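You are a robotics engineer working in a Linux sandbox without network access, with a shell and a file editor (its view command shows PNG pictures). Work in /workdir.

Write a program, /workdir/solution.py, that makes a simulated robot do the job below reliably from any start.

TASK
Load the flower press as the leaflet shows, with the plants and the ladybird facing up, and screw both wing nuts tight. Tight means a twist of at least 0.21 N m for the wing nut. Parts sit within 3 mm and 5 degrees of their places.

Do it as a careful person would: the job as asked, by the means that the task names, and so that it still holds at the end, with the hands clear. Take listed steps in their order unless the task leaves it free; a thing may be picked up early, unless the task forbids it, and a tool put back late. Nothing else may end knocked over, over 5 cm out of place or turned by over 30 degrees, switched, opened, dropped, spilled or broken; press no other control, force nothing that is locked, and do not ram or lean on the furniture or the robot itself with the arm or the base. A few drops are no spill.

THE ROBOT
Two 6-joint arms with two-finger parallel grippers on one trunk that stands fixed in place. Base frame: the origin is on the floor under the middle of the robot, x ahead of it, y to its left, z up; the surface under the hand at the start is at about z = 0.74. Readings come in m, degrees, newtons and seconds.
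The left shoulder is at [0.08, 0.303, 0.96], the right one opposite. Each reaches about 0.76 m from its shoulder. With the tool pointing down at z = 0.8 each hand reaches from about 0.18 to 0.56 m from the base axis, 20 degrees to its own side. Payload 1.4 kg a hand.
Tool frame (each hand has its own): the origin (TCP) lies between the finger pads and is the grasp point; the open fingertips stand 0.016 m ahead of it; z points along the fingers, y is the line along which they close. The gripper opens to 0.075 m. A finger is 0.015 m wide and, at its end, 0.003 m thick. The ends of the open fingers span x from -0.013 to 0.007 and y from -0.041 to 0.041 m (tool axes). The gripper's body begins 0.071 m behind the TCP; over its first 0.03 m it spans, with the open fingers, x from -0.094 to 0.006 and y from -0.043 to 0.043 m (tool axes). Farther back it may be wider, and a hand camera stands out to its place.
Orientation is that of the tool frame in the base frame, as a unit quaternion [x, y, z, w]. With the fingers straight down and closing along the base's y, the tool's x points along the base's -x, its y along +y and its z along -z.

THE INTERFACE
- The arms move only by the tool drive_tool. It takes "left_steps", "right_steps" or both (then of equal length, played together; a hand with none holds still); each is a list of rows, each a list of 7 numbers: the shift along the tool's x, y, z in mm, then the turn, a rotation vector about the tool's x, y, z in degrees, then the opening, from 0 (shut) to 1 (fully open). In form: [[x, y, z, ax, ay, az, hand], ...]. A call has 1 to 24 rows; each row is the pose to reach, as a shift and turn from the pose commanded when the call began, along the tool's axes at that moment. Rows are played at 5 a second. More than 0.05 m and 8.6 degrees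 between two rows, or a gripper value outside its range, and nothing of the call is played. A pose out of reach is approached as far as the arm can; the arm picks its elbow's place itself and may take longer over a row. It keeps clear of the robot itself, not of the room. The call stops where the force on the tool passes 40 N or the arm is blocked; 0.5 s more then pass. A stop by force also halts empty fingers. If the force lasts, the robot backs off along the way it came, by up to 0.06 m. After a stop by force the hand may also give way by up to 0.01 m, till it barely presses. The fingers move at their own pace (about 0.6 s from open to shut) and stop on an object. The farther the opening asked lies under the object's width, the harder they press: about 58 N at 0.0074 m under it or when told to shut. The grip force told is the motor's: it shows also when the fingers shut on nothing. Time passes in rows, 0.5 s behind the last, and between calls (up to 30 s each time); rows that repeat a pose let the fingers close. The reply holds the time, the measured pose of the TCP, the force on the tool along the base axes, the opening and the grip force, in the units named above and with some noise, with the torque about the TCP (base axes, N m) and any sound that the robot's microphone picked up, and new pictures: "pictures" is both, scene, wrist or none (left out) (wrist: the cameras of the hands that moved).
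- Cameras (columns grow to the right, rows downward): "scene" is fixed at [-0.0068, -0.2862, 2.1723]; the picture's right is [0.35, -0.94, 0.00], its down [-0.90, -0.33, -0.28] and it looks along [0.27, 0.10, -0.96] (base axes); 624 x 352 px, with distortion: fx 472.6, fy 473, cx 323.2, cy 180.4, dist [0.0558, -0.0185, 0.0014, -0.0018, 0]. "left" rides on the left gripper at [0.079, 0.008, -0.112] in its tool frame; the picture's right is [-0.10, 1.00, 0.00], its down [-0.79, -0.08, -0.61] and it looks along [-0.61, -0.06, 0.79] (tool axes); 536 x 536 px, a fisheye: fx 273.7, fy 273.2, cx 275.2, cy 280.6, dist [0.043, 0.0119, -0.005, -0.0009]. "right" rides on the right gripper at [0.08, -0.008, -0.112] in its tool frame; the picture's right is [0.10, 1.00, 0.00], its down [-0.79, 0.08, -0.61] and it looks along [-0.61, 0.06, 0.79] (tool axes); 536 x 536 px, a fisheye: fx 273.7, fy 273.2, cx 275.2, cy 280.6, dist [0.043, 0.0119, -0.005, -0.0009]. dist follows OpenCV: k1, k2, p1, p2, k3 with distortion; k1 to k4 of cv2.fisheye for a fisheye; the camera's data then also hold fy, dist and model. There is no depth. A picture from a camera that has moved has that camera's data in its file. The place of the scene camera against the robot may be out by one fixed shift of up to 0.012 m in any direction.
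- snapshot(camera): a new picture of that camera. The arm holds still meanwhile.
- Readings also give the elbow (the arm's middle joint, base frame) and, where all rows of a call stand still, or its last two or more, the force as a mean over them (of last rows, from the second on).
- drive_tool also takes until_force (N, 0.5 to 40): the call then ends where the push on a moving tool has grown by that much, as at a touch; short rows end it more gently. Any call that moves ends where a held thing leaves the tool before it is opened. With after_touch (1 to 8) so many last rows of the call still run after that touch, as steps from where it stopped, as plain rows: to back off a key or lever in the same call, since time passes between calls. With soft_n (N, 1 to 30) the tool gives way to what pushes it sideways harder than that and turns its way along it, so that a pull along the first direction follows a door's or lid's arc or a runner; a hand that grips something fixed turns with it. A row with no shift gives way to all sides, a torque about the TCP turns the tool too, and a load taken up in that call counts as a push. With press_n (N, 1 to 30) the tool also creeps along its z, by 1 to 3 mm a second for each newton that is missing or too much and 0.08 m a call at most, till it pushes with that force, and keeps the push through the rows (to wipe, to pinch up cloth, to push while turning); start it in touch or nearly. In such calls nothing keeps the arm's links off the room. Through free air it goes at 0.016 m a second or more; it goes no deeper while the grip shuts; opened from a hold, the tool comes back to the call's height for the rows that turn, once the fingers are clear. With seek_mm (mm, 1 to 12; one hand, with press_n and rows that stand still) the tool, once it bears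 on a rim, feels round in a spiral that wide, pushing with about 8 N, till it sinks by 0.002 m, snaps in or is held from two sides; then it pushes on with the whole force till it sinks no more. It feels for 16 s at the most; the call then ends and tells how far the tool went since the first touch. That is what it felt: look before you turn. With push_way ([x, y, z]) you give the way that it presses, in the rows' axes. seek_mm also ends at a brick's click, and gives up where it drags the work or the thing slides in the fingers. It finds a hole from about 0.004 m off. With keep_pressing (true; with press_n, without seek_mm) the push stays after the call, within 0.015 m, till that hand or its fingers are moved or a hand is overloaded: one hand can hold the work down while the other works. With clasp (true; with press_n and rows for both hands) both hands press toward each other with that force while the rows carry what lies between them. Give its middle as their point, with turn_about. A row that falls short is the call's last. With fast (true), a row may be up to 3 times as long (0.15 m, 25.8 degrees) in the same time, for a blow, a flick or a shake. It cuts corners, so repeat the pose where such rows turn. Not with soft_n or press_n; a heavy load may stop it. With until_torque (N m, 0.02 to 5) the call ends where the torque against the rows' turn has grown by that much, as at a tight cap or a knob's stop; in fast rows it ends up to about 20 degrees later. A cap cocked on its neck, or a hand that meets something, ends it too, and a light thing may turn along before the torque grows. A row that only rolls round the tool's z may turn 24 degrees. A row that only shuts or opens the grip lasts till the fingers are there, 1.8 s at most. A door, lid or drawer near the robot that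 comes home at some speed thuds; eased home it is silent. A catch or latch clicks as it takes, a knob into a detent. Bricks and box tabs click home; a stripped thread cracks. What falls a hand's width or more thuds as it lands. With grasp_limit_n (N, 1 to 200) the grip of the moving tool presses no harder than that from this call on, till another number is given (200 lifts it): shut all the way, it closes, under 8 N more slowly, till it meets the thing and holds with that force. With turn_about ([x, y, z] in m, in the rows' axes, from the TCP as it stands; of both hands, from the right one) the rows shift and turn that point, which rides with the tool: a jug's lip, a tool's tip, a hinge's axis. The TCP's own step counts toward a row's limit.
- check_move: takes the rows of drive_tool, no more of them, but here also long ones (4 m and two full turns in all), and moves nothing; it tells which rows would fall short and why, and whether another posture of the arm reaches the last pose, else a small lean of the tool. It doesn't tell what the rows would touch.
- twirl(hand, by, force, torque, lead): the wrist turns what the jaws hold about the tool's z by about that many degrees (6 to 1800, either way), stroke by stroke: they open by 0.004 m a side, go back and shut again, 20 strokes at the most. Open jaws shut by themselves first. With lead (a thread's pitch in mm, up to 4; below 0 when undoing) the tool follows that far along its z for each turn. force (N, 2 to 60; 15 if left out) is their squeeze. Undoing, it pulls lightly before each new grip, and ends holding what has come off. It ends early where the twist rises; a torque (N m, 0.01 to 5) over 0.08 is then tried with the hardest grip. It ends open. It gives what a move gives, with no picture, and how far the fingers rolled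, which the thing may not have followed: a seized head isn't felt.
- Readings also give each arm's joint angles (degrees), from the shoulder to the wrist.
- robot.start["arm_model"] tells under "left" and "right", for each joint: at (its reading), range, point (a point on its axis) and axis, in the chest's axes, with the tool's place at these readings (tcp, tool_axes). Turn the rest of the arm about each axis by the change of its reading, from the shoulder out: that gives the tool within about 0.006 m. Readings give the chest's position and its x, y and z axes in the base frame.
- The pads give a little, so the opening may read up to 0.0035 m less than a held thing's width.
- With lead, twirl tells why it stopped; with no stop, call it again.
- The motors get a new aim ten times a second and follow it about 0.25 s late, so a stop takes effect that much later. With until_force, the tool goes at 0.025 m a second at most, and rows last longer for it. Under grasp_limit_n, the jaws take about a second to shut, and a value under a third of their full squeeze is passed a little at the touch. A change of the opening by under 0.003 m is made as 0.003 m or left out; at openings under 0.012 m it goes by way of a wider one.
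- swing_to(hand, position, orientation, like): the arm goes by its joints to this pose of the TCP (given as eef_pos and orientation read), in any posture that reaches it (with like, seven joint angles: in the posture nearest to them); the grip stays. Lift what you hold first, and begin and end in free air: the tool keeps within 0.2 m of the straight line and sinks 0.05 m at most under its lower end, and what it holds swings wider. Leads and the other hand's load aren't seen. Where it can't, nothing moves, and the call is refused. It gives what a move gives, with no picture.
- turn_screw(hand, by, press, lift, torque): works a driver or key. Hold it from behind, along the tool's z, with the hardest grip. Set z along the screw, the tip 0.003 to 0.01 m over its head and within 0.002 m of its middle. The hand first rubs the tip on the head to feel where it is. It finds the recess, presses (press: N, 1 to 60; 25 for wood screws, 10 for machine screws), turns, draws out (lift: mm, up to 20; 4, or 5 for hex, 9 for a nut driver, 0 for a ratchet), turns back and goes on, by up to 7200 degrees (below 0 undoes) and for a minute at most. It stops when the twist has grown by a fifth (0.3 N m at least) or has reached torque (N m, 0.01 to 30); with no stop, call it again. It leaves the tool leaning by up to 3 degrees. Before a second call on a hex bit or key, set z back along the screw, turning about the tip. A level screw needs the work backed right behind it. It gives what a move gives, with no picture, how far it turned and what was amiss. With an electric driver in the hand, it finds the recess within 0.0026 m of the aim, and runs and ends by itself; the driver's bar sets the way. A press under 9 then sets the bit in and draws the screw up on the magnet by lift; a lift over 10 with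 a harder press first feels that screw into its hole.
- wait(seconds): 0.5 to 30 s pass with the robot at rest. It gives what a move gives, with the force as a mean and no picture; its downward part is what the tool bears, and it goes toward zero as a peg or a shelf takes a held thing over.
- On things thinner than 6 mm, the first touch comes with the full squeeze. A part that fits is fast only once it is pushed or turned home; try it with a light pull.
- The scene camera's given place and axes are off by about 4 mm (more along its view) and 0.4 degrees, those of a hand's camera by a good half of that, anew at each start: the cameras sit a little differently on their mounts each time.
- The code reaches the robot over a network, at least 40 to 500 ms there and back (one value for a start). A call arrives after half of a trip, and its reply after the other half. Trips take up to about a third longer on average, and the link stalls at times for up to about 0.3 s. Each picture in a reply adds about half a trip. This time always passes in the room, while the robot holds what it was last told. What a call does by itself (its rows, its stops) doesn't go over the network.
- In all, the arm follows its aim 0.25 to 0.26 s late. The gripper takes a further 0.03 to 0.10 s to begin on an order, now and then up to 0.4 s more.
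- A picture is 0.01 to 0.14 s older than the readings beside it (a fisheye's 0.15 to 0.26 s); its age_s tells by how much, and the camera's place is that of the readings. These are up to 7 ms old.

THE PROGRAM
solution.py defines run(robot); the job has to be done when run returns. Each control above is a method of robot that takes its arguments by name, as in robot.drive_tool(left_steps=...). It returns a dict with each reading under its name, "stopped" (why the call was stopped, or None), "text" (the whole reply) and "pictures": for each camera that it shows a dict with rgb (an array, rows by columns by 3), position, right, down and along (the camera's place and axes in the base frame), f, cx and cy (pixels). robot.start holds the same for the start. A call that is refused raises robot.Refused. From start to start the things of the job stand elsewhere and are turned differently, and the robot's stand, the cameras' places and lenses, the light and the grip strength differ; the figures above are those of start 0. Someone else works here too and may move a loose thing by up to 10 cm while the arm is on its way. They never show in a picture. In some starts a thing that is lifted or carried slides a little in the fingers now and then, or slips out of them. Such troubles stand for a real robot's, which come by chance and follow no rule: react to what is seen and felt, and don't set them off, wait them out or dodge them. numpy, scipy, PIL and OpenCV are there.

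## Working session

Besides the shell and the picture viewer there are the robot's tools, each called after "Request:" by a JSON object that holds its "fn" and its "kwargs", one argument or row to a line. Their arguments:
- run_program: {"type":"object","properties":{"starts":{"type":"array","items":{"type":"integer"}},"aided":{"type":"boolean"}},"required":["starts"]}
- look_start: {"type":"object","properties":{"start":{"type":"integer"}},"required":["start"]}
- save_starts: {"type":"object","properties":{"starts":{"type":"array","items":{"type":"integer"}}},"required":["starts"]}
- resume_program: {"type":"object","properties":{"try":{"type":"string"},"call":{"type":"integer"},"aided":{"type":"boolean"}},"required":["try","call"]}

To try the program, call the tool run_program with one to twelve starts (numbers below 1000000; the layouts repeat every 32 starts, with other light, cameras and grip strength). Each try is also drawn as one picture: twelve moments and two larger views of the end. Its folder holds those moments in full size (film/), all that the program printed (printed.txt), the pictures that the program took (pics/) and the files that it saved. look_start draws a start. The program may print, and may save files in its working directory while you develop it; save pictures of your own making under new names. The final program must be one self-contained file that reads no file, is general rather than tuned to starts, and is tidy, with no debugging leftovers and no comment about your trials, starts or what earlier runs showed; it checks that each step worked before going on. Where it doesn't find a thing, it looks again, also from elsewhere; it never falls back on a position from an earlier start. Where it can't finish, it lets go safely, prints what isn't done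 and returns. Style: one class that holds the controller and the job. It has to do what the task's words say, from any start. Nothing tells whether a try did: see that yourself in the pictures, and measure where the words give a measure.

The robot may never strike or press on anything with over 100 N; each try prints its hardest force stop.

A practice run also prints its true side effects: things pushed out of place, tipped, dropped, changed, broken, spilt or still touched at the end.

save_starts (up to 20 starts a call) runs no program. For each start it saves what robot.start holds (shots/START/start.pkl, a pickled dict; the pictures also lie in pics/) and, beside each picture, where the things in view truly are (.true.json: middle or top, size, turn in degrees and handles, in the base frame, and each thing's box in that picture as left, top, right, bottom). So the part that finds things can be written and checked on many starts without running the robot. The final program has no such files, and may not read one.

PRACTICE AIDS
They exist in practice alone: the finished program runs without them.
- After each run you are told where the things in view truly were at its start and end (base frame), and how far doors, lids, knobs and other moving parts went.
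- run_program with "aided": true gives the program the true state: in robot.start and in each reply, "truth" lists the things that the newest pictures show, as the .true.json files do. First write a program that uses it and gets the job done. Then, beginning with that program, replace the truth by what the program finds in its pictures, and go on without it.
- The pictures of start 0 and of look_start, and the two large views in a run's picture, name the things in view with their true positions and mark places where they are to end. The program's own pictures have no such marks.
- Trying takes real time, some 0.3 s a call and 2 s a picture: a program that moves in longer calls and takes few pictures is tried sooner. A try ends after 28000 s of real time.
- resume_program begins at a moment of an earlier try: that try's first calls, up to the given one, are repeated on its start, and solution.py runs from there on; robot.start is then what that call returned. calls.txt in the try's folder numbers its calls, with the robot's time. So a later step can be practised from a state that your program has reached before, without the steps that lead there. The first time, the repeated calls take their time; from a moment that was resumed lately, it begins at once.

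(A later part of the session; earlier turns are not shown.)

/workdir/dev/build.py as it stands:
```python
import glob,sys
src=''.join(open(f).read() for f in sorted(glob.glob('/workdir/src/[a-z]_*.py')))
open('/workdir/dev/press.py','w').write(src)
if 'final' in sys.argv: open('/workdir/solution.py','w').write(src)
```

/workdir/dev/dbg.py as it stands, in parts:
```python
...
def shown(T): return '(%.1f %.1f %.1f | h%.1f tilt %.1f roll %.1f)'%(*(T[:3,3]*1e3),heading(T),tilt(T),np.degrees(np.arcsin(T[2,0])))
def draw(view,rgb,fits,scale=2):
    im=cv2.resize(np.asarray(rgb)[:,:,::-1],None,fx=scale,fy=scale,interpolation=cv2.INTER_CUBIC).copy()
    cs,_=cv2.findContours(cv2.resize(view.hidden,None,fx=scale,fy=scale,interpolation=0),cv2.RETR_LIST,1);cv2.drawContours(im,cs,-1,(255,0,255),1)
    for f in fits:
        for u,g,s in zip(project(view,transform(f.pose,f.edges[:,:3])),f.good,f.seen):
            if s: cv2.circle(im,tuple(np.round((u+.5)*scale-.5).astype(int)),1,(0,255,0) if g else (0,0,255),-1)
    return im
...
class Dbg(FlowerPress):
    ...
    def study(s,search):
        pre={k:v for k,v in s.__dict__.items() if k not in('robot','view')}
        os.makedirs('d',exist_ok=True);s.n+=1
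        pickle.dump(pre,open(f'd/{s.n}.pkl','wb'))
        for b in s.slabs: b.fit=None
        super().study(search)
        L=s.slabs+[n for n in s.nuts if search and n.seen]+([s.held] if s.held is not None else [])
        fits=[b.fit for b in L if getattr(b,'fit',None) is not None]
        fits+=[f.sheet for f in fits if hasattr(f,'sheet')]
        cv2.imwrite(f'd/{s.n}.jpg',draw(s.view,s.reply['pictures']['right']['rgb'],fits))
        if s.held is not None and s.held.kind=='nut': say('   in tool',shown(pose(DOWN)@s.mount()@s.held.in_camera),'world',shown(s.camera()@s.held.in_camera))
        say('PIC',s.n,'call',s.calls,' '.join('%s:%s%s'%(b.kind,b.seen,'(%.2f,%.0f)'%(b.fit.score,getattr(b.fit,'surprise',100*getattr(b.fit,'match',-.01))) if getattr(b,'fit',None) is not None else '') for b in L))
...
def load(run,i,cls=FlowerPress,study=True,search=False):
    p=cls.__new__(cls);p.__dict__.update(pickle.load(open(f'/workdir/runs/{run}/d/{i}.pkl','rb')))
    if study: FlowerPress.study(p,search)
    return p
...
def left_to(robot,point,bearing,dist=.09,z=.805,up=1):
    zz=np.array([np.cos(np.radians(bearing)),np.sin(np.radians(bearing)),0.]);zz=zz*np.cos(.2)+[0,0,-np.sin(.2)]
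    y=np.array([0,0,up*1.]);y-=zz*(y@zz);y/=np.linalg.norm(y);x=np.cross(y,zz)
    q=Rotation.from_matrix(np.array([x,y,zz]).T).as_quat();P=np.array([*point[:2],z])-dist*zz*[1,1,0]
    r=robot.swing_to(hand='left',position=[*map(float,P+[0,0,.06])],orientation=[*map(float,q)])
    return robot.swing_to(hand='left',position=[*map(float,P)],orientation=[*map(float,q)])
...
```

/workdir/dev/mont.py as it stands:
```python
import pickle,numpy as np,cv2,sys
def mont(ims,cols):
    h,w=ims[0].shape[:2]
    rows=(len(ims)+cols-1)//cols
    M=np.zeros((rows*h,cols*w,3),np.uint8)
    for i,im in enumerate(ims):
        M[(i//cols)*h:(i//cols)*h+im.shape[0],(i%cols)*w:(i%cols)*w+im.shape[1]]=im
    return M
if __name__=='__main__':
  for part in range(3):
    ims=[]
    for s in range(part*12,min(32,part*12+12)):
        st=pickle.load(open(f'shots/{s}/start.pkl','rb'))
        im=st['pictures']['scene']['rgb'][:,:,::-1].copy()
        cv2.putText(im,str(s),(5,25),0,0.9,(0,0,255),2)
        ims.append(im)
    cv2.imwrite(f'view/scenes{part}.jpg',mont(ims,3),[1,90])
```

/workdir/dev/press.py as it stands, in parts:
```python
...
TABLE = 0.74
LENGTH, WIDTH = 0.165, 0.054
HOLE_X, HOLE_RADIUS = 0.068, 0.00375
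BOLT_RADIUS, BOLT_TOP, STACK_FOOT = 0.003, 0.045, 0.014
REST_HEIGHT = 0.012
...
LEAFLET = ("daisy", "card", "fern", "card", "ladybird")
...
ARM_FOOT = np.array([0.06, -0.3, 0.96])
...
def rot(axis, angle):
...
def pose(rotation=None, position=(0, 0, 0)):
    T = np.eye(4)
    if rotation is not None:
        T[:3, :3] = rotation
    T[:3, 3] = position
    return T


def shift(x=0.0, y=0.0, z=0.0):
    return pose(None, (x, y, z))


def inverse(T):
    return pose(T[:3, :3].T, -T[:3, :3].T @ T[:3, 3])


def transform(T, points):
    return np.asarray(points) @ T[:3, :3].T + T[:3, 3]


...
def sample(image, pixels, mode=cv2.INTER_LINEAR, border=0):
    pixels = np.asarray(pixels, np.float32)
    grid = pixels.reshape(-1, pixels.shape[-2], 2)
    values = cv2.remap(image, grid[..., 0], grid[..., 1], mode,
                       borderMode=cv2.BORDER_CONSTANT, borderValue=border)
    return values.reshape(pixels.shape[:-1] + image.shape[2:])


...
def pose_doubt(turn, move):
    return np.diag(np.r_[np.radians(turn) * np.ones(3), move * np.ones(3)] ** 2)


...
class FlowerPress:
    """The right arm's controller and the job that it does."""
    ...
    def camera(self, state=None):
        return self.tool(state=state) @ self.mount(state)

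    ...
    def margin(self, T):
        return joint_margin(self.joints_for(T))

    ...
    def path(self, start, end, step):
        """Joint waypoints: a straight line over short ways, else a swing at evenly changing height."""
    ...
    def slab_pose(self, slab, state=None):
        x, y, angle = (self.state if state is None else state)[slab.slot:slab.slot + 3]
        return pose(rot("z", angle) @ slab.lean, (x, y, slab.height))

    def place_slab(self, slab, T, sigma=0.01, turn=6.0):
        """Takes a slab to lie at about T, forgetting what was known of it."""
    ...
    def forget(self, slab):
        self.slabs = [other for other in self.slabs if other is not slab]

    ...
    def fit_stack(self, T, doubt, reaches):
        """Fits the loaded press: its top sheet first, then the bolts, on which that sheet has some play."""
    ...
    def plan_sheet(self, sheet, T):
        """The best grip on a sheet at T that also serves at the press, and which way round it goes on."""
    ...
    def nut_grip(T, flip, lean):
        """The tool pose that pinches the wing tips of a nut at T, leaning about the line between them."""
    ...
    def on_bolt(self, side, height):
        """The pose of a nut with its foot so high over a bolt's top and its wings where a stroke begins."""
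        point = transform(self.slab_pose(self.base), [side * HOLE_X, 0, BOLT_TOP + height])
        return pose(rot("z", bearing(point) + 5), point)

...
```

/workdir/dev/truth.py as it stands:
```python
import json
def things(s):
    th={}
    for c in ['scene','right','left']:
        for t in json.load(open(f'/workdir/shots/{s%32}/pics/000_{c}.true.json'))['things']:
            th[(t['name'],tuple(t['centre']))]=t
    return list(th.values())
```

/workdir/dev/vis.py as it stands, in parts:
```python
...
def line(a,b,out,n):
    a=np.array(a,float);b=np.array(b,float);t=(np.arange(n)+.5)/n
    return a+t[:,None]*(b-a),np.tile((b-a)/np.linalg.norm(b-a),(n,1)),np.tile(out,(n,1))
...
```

View /workdir/view/a.jpg

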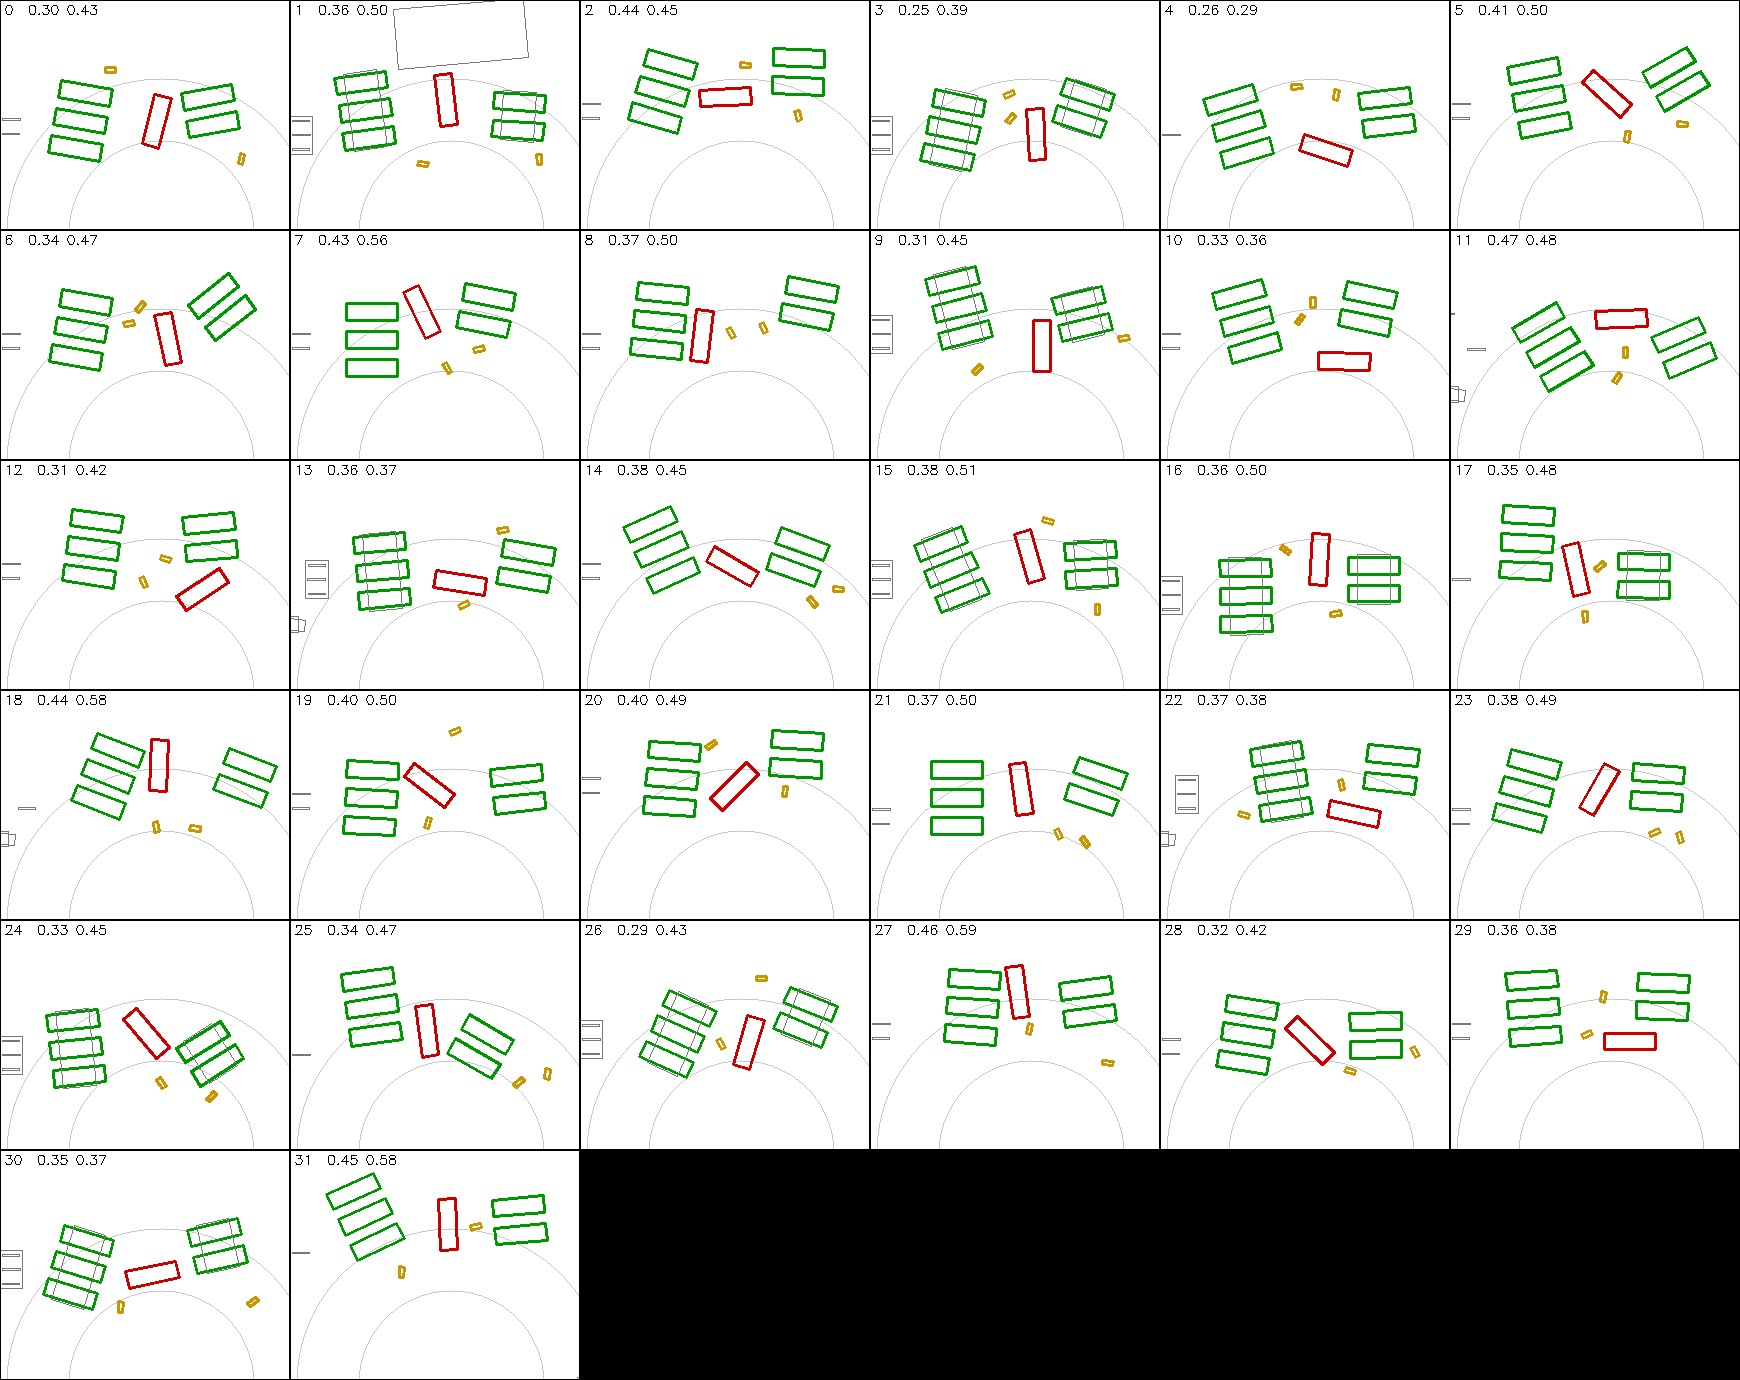

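View /workdir/start0/pics/000_scene.png

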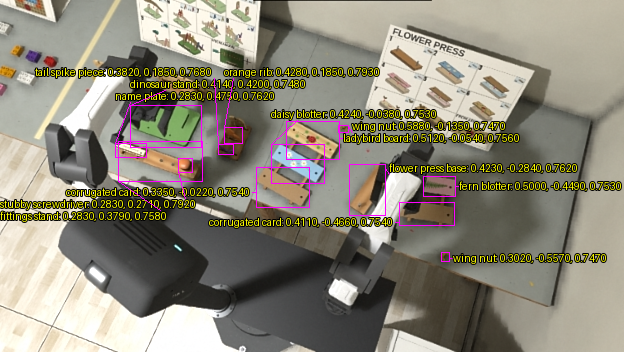

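```bash
cd /workdir && cat > dev/far.py <<'E'
import sys;sys.path.insert(0,'/workdir/dev')
from dbg import *
from truth import things
KIND={'flower press base':'base','daisy blotter':'daisy','fern blotter':'fern','corrugated card':'card','ladybird board':'ladybird'}
def world(s):
    r=SimpleNamespace(start=pickle.load(open(f'/workdir/shots/{s}/start.pkl','rb')))
    p=FlowerPress(r);p.state[:30]=0
    for t in things(s):
        k=KIND.get(t['name'])
        if k:
            b=SimpleNamespace(kind=k,flat=True,seen=True,misses=0)
            if any(np.linalg.norm(p.slab_pose(o)[:2,3]-t['centre'][:2])<.01 for o in p.slabs): continue
            p.place_slab(b,pose(rot('z',t['yaw']),(*t['centre'][:2],TABLE+(k!='base')*REST_HEIGHT)))
            if k=='base': p.base=b
            else: p.rests.append(p.slab_pose(b))
        elif t['name']=='wing nut':
            p.nuts.append(SimpleNamespace(kind='nut',pose=pose(rot('z',t['yaw']),(*t['centre'][:2],TABLE))@pose(rot('x',90),(0,.009,.0067)),sure=True,misses=0,seen=True))
    p.footprints=[transform(T,[x*LENGTH/2,y*WIDTH/2,0])[:2] for T in p.rests for x in(-1,1) for y in(-1,1)]
    return p
if __name__=='__main__':
  for s in range(32):
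    p=world(s);out=[]
    for k in LEAFLET:
        L=[b for b in p.slabs if b.kind==k]
        b=min(L,key=lambda b:p.slab_pose(b)[1,3]);T=p.slab_pose(b);pl=p.plan_sheet(b,T)
        front=[o.kind[0] for o in p.slabs if o is not b and o.kind!='base' and np.linalg.norm(p.slab_pose(o)[:2,3]-T[:2,3])<.1 and p.slab_pose(o)[0,3]<T[0,3]]
        r=np.hypot(*(T[:3,3]-ARM_FOOT)[:2])
        if pl is None or pl.cost>4: out.append('%s r%.2f %s front%s'%(k,r,'NONE' if pl is None else '%.1f'%pl.cost,front))
        if pl is not None and p.turned is None: p.turned=pl.turned
        p.forget(b);p.stack.append(k)
    print(s,' | '.join(out))
E
python dev/far.py; grep -n "PIC\|turned\|nut-bolt" runs/026_start0/log.txt | tail -14 | cut -c1-200
```

```text
0 card r0.39 4.7 front[]
1 ladybird r0.57 5.2 front[]
2 fern r0.60 NONE front[] | ladybird r0.59 4.2 front[]
3 
4 
5 ladybird r0.58 NONE front[]
6 card r0.52 9.0 front[] | fern r0.57 10.0 front[]
7 fern r0.55 NONE front[]
8 fern r0.60 NONE front[] | ladybird r0.61 NONE front[]
9 ladybird r0.64 NONE front[]
10 fern r0.57 NONE front[] | ladybird r0.61 NONE front[]
11 
12 ladybird r0.60 NONE front[]
13 
14 ladybird r0.62 NONE front[]
15 ladybird r0.56 NONE front[]
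16 
17 ladybird r0.63 NONE front[]
18 fern r0.59 NONE front[]
19 card r0.45 8.0 front[]
20 fern r0.62 NONE front[] | ladybird r0.60 NONE front[]
21 
22 fern r0.59 NONE front[] | ladybird r0.57 NONE front[]
23 
24 card r0.34 8.0 front[] | fern r0.38 8.0 front[]
25 ladybird r0.62 NONE front[]
26 
27 card r0.48 9.8 front[] | fern r0.56 11.0 front[] | ladybird r0.59 NONE front[]
28 
29 fern r0.57 NONE front[] | ladybird r0.62 NONE front[]
30 
31 daisy r0.61 NONE front['c'] | fern r0.61 NONE front[] | ladybird r0.70 NONE front[]
23:nut-bolt [ 0.14 -0.99 -1.38] TRUE dxy [-0.02  0.55] foot -2 top 16 yaw 10.0 tilt 0 base [0.424, -0.284] 166.0
31:turned 58.235993537446916
35:PIC 61 call 245 base:True(0.97,1) nut:True(0.98,85)
36:nut-bolt [-1.17 -1.21 -1.02] TRUE dxy [-0.02  0.55] foot -2 top 16 yaw -49.0 tilt 0 base [0.424, -0.284] 166.0
43:turned 58.41676251554418
47:PIC 62 call 249 base:True(0.92,2) nut:True(0.95,76)
48:nut-bolt [-1.69 -0.47 -1.69] TRUE dxy [-0.02  0.55] foot -3 top 16 yaw -108.0 tilt 0 base [0.423, -0.284] 166.0
55:turned 58.25611645784781
59:PIC 63 call 253 base:True(0.97,10) nut:True(0.88,85)
60:nut-bolt [-1.65 -0.63 -1.81] TRUE dxy [ 0.26 -0.30] foot -3 top 15 yaw -166.0 tilt 0 base [0.423, -0.282] 167.0
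62:PIC 64 call 255 base:True(0.81,22) nut:True(0.84,85)
63:nut-bolt [-4.85  0.67  3.97] TRUE dxy [ 0.26 -0.30] foot 2 top 21 yaw -166.0 tilt 2 base [0.418, -0.282] 167.0
66:PIC 65 call 257 base:True(0.97,28) nut:True(0.84,83)
67:nut-bolt [-1.16 -0.20 -1.02] TRUE dxy [ 0.26  0.70] foot -2 top 16 yaw -166.0 tilt 2 base [0.424, -0.283] 167.0
```

```bash
cd /workdir && python - <<'E'
import sys;sys.path.insert(0,'dev')
from dbg import *
from truth import things
from mont import mont
import json
for s in range(32):
    for t in things(s):
        if t['size'][0]>.3 or 'leaf' in t['name'] or 'rest' in t['name'] and s==1: print(s,{k:v for k,v in t.items() if k!='box'})
ims=[]
for s in (1,2,9,19,20,27,31,26,18):
    st=pickle.load(open(f'shots/{s}/start.pkl','rb'));c=st['pictures']['scene']
    C=pose(np.array([c['right'],c['down'],c['along']]).T,c['position'])
    ys,xs=np.meshgrid(np.arange(.15,-.75,-.002),np.arange(.95,.3,-.002));P=transform(inverse(C),np.dstack([xs,ys,0*xs+TABLE]))
    u=cv2.projectPoints(P.reshape(-1,3),np.zeros(3),np.zeros(3),np.array([[c['f'],0,c['cx']],[0,c['fy'],c['cy']],[0,0,1]]),np.array(c['dist']))[0].reshape(*xs.shape,2)
    im=sample(np.ascontiguousarray(c['rgb'][:,:,::-1]),u,cv2.INTER_CUBIC)
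    cv2.putText(im,str(s),(4,16),0,.6,(0,255,255),2)
    for x in (.6,.7,.8): cv2.line(im,(0,int((.95-x)/.002)),(12,int((.95-x)/.002)),(0,0,255),1)
    ims.append(im)
cv2.imwrite('view/a.jpg',mont(ims,3),[1,90])
E
```

```text
1 {'name': 'drying rest', 'centre': [0.457, -0.022, 0.746], 'size': [0.106, 0.25, 0.012], 'yaw': -82.0, 'tilt': 0, 'foot_top_z': [0.74, 0.752]}
1 {'name': 'drying rest', 'centre': [0.439, -0.516, 0.746], 'size': [0.106, 0.16, 0.012], 'yaw': -94.0, 'tilt': 0, 'foot_top_z': [0.74, 0.752]}
1 {'name': 'flower press leaflet', 'centre': [0.705, -0.33, 0.873], 'size': [0.42, 0.193, 0.265], 'yaw': -85.0, 'tilt': 0, 'foot_top_z': [0.74, 1.005]}
```

View /workdir/view/a.jpg

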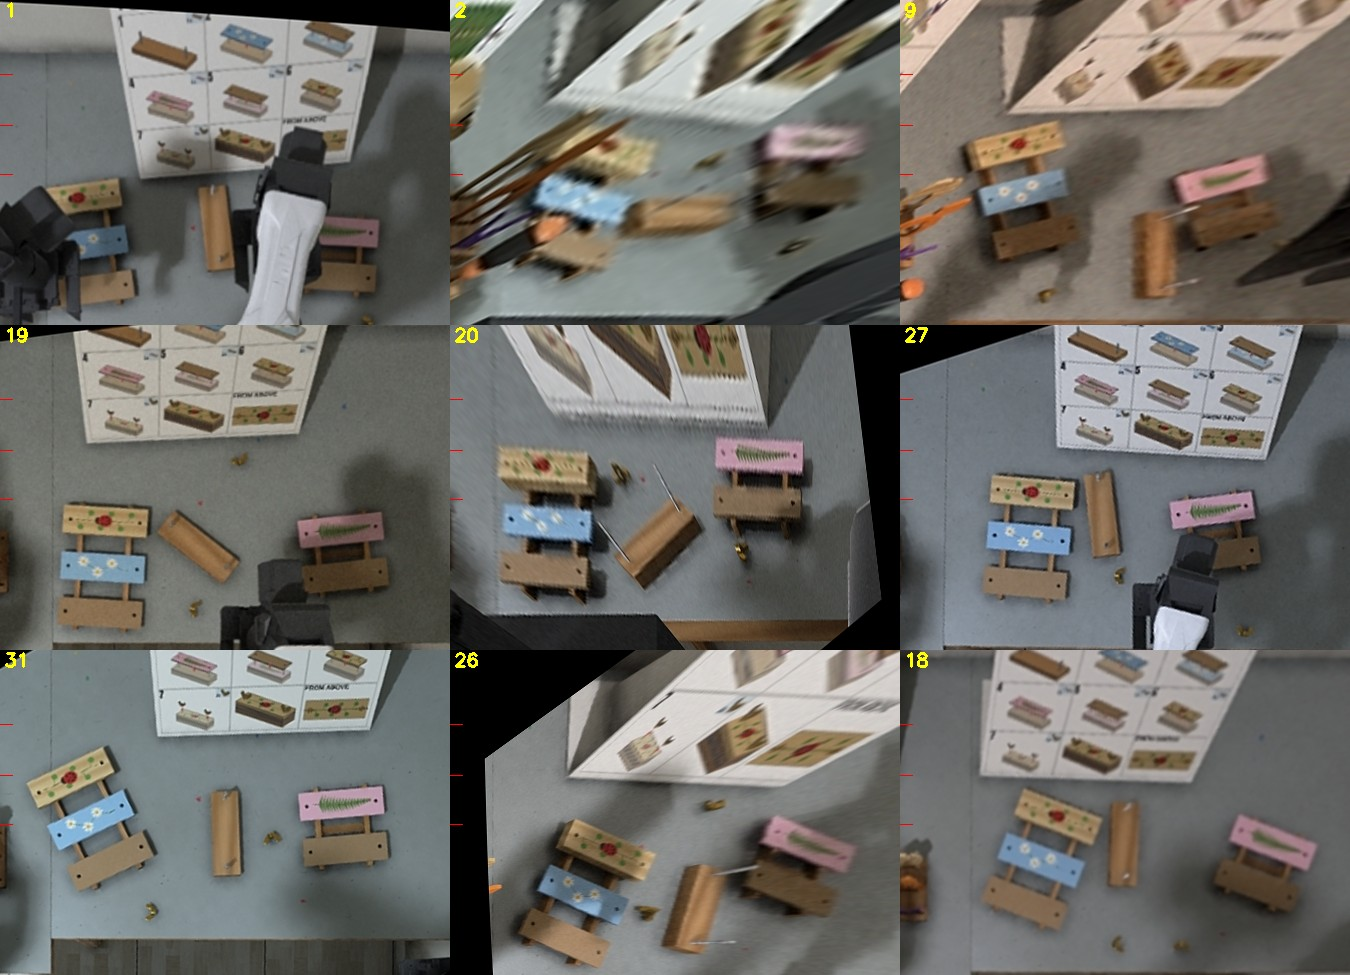

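```bash
cd /workdir && cat > dev/pull.py <<'E'
import sys;sys.path.insert(0,'/workdir/dev')
from dbg import *
from mont import mont
ims=[]
for i in (59,60,63,64,65):
    p=load('026_start0',i);nut=p.held
    p0=load('026_start0',i,study=False)
    B=p0.slab_pose(p0.base);N=(p0.camera()@nut.in_camera)[:3,3];side=-1
    print(i,'nut-bolt',(N-p0.on_bolt(side,0)[:3,3])*1e3)
    for hang in (0,1):
        if hang:
            lift=N[2]-(TABLE+BOLT_TOP-.0025)
            H=B@shift(-side*LENGTH/2)@pose(rot('y',-side*np.degrees(lift/(LENGTH/2+HOLE_X))))@shift(side*LENGTH/2)
            H=shift(*(N-transform(H,[side*HOLE_X,0,BOLT_TOP-.0025])))@H
        else: H=B
        for dbt,re in ((pose_doubt(1.5,.0015),(5,3)),(pose_doubt(3,.004),(8,5,3))):
            f=p.fit_stack(inverse(p0.camera())@H,dbt,re)
            print('   ',hang,'%.2f'%f.score,transform(inverse(f.pose),nut.in_camera[:3,3])*1e3,shown(p0.camera()@f.pose))
        if i==64: ims.append(draw(p.view,p.reply['pictures']['right']['rgb'],[f,f.sheet,nut.fit])[100:800])
cv2.imwrite('view/a.jpg',mont(ims,2),[1,90])
E
python dev/build.py; python dev/pull.py
```

```text
59 nut-bolt [-0.04  0.25  4.01]
    0 0.99 [-68.17  -0.89  48.89] (432.1 -283.6 740.5 | h-14.8 tilt 0.5 roll 0.3)
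    0 0.99 [-68.14  -0.84  48.88] (432.1 -283.7 740.5 | h-14.8 tilt 0.5 roll 0.3)
    1 0.99 [-68.19  -0.74  48.74] (432.1 -283.7 740.6 | h-14.8 tilt 0.4 roll 0.2)
    1 0.98 [-68.19  -0.83  48.89] (432.1 -283.7 740.5 | h-14.8 tilt 0.5 roll 0.3)
60 nut-bolt [ 0.10 -0.88 -1.48]
    0 0.98 [-67.53  -1.38  43.92] (431.7 -283.7 739.8 | h-14.6 tilt 0.3 roll 0.2)
    0 0.98 [-67.50  -1.33  43.93] (431.7 -283.7 739.8 | h-14.6 tilt 0.4 roll 0.2)
    1 0.98 [-67.48  -1.37  43.91] (431.7 -283.7 739.8 | h-14.6 tilt 0.3 roll 0.2)
    1 0.98 [-67.52  -1.33  43.95] (431.7 -283.7 739.8 | h-14.6 tilt 0.4 roll 0.2)
63 nut-bolt [-0.79  0.37 -1.37]
    0 0.97 [-69.47   1.81  44.47] (432.9 -284.1 740.0 | h-13.0 tilt 0.7 roll 0.7)
    0 0.97 [-69.61   2.01  44.71] (433.1 -284.2 739.9 | h-12.9 tilt 0.8 roll 0.8)
    1 0.97 [-69.35   1.67  44.32] (432.8 -283.9 740.1 | h-13.0 tilt 0.7 roll 0.7)
    1 0.97 [-69.55   1.98  44.63] (433.0 -284.2 739.9 | h-13.0 tilt 0.8 roll 0.8)
64 nut-bolt [-5.95 -0.48  3.54]
    0 0.82 [-73.17   1.48  48.37] (430.3 -286.1 739.5 | h-14.2 tilt 0.8 roll -0.5)
    0 0.96 [-69.62   2.27  45.04] (426.6 -284.2 742.2 | h-13.2 tilt 1.7 roll -1.1)
    1 0.94 [-69.10   1.66  44.19] (426.0 -283.8 742.8 | h-13.3 tilt 1.7 roll -1.3)
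    1 0.96 [-69.33   2.05  44.70] (426.3 -284.0 742.4 | h-13.2 tilt 1.8 roll -1.2)
65 nut-bolt [ 0.00  0.43 -0.37]
    0 0.97 [-69.39   2.36  45.12] (433.4 -285.3 740.4 | h-12.6 tilt 1.7 roll 0.7)
    0 0.96 [-69.61   2.65  45.51] (433.6 -285.6 740.1 | h-12.6 tilt 1.7 roll 0.8)
    1 0.96 [-69.18   2.10  44.73] (433.1 -285.1 740.6 | h-12.7 tilt 1.6 roll 0.5)
    1 0.97 [-69.62   2.59  45.38] (433.6 -285.6 740.2 | h-12.6 tilt 1.8 roll 0.7)
```

View /workdir/view/a.jpg

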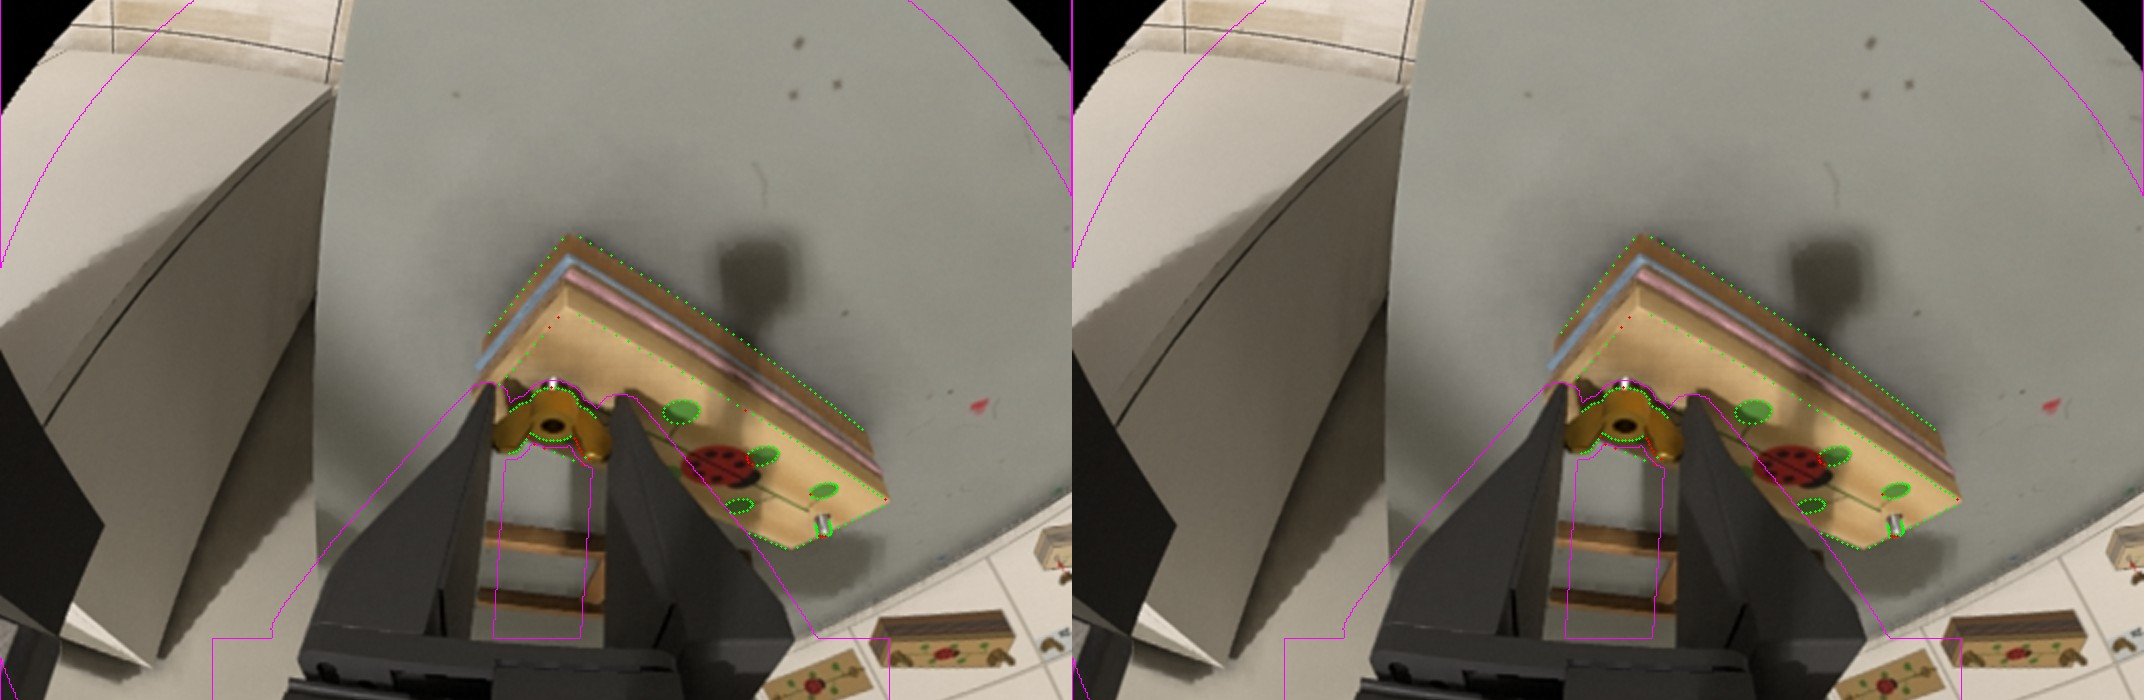

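```bash
cd /workdir && cat runs/017_start0/solution.py; sed -n 1,12p runs/017_start0/log.txt | cut -c1-200; python - <<'E'
import sys;sys.path.insert(0,'dev')
from far import *
import pickle
print([ (s,np.round(pickle.load(open(f'shots/{s}/start.pkl','rb'))['left_eef_pos'],2).tolist(),np.round(pickle.load(open(f'shots/{s}/start.pkl','rb'))['right_eef_pos'],2).tolist()) for s in range(0,32,3)])
p=world(0)
for r in (.2,.22,.24,.5,.51,.52,.53,.54):
    N=pose(rot('z',5),ARM_FOOT*[1,1,0]+[r,0,TABLE+BOLT_TOP])
    print(r,[round(min(p.margin(p.nut_grip(shift(z=h)@N@pose(rot('z',-a)),0,SCREW_LEAN)) for a in range(0,181,30))) for h in (-.008,0,.02,.04)])
E
```

```text
import sys;sys.path.insert(0,'/workdir/dev')
from dbg import *
import traceback
def run(robot):
    p=Dbg(robot)
    try:
        p.park_left_hand()
        p.search(lambda: all(sum(s.kind==k for s in p.slabs)>=p.wanted(k) for k in COLOUR) and p.n>=3)
        p.rests=[p.slab_pose(s) for s in p.slabs if s is not p.base]
        p.report()
        for k in LEAFLET: p.load_sheet(k)
    except Exception:
        say(traceback.format_exc());print(traceback.format_exc()[-300:])
    p.report();dump(p);print(p.stack,p.calls,p.n)
  call 1 t 2.3 tool (391.7 -300.7 936.5 | h-0.16 rx0.13 ry0.27) w 0.0751 0.1 F [-5.3, -0.8, -1.7] 0.07  
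  call 2 t 3.6 tool (391.7 -300.7 936.5 | h-0.16 rx0.13 ry0.27) w 0.0751 0.1 F [-4.2, -1.8, -1.9] 0.05  
PIC 1 call 2 base:True(0.97,0) ladybird:True(0.99,3) card:True(0.98,1) daisy:True(0.99,0) card:True(0.96,0) fern:True(0.97,0)
  call 3 t 9.7 tool (422.0 -471.4 914.2 | h-57.92 rx0.25 ry-9.93) w 0.0751 0.0 F [-5.1, 3.1, -1.3] 0.02  
  call 4 t 10.9 tool (422.0 -471.4 914.2 | h-57.92 rx0.25 ry-9.93) w 0.0751 0.0 F [-5.3, 3.1, -0.1] 0.03  
PIC 2 call 4 base:True(0.92,4) ladybird:None card:None daisy:None card:True(0.99,3) fern:True(0.99,2)
  call 5 t 14.4 tool (446.5 -301.5 923.4 | h-0.37 rx0.12 ry-19.91) w 0.0751 0.1 F [3.4, -0.8, 0.9] -0.04  
  call 6 t 15.7 tool (446.5 -301.5 923.4 | h-0.37 rx0.12 ry-19.91) w 0.0751 0.1 F [3.8, -0.5, 0.8] 0.01  
PIC 3 call 6 base:True(0.94,2) ladybird:True(0.95,1) card:None daisy:True(0.96,1) card:True(0.97,2) fern:True(0.97,1)
    base (433.8 -284.4 740.0 | h-14.60 rx0.00 ry-0.00)
    ladybird (522.7 -54.3 752.0 | h-100.16 rx0.00 ry-0.00)
    card (345.8 -21.1 752.0 | h-100.19 rx0.00 ry-0.00)
[(0, [0.32, 0.35, 0.95], [0.33, -0.35, 0.96]), (3, [0.27, -0.01, 0.96], [0.31, -0.38, 1.0]), (6, [0.32, 0.35, 0.95], [0.29, -0.42, 1.0]), (9, [0.27, -0.0, 0.98], [0.24, -0.31, 0.96]), (12, [0.32, 0.35, 0.95], [0.31, -0.33, 0.98]), (15, [0.27, -0.05, 0.96], [0.3, -0.42, 0.96]), (18, [0.32, 0.35, 0.96], [0.19, -0.63, 0.96]), (21, [0.32, 0.35, 0.96], [0.26, -0.4, 0.96]), (24, [0.27, -0.01, 0.96], [0.26, -0.35, 0.96]), (27, [0.32, 0.35, 0.96], [0.28, -0.37, 1.01]), (30, [0.27, -0.03, 0.96], [0.3, -0.37, 1.02])]
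0.2 [20, 20, 20, 20]
0.22 [21, 21, 21, 21]
0.24 [21, 21, 21, 21]
0.5 [19, 18, 14, 10]
0.51 [16, 14, 10, 5]
0.52 [10, 9, 2, -99]
0.53 [-99, -99, -99, -99]
0.54 [-99, -99, -99, -99]
```

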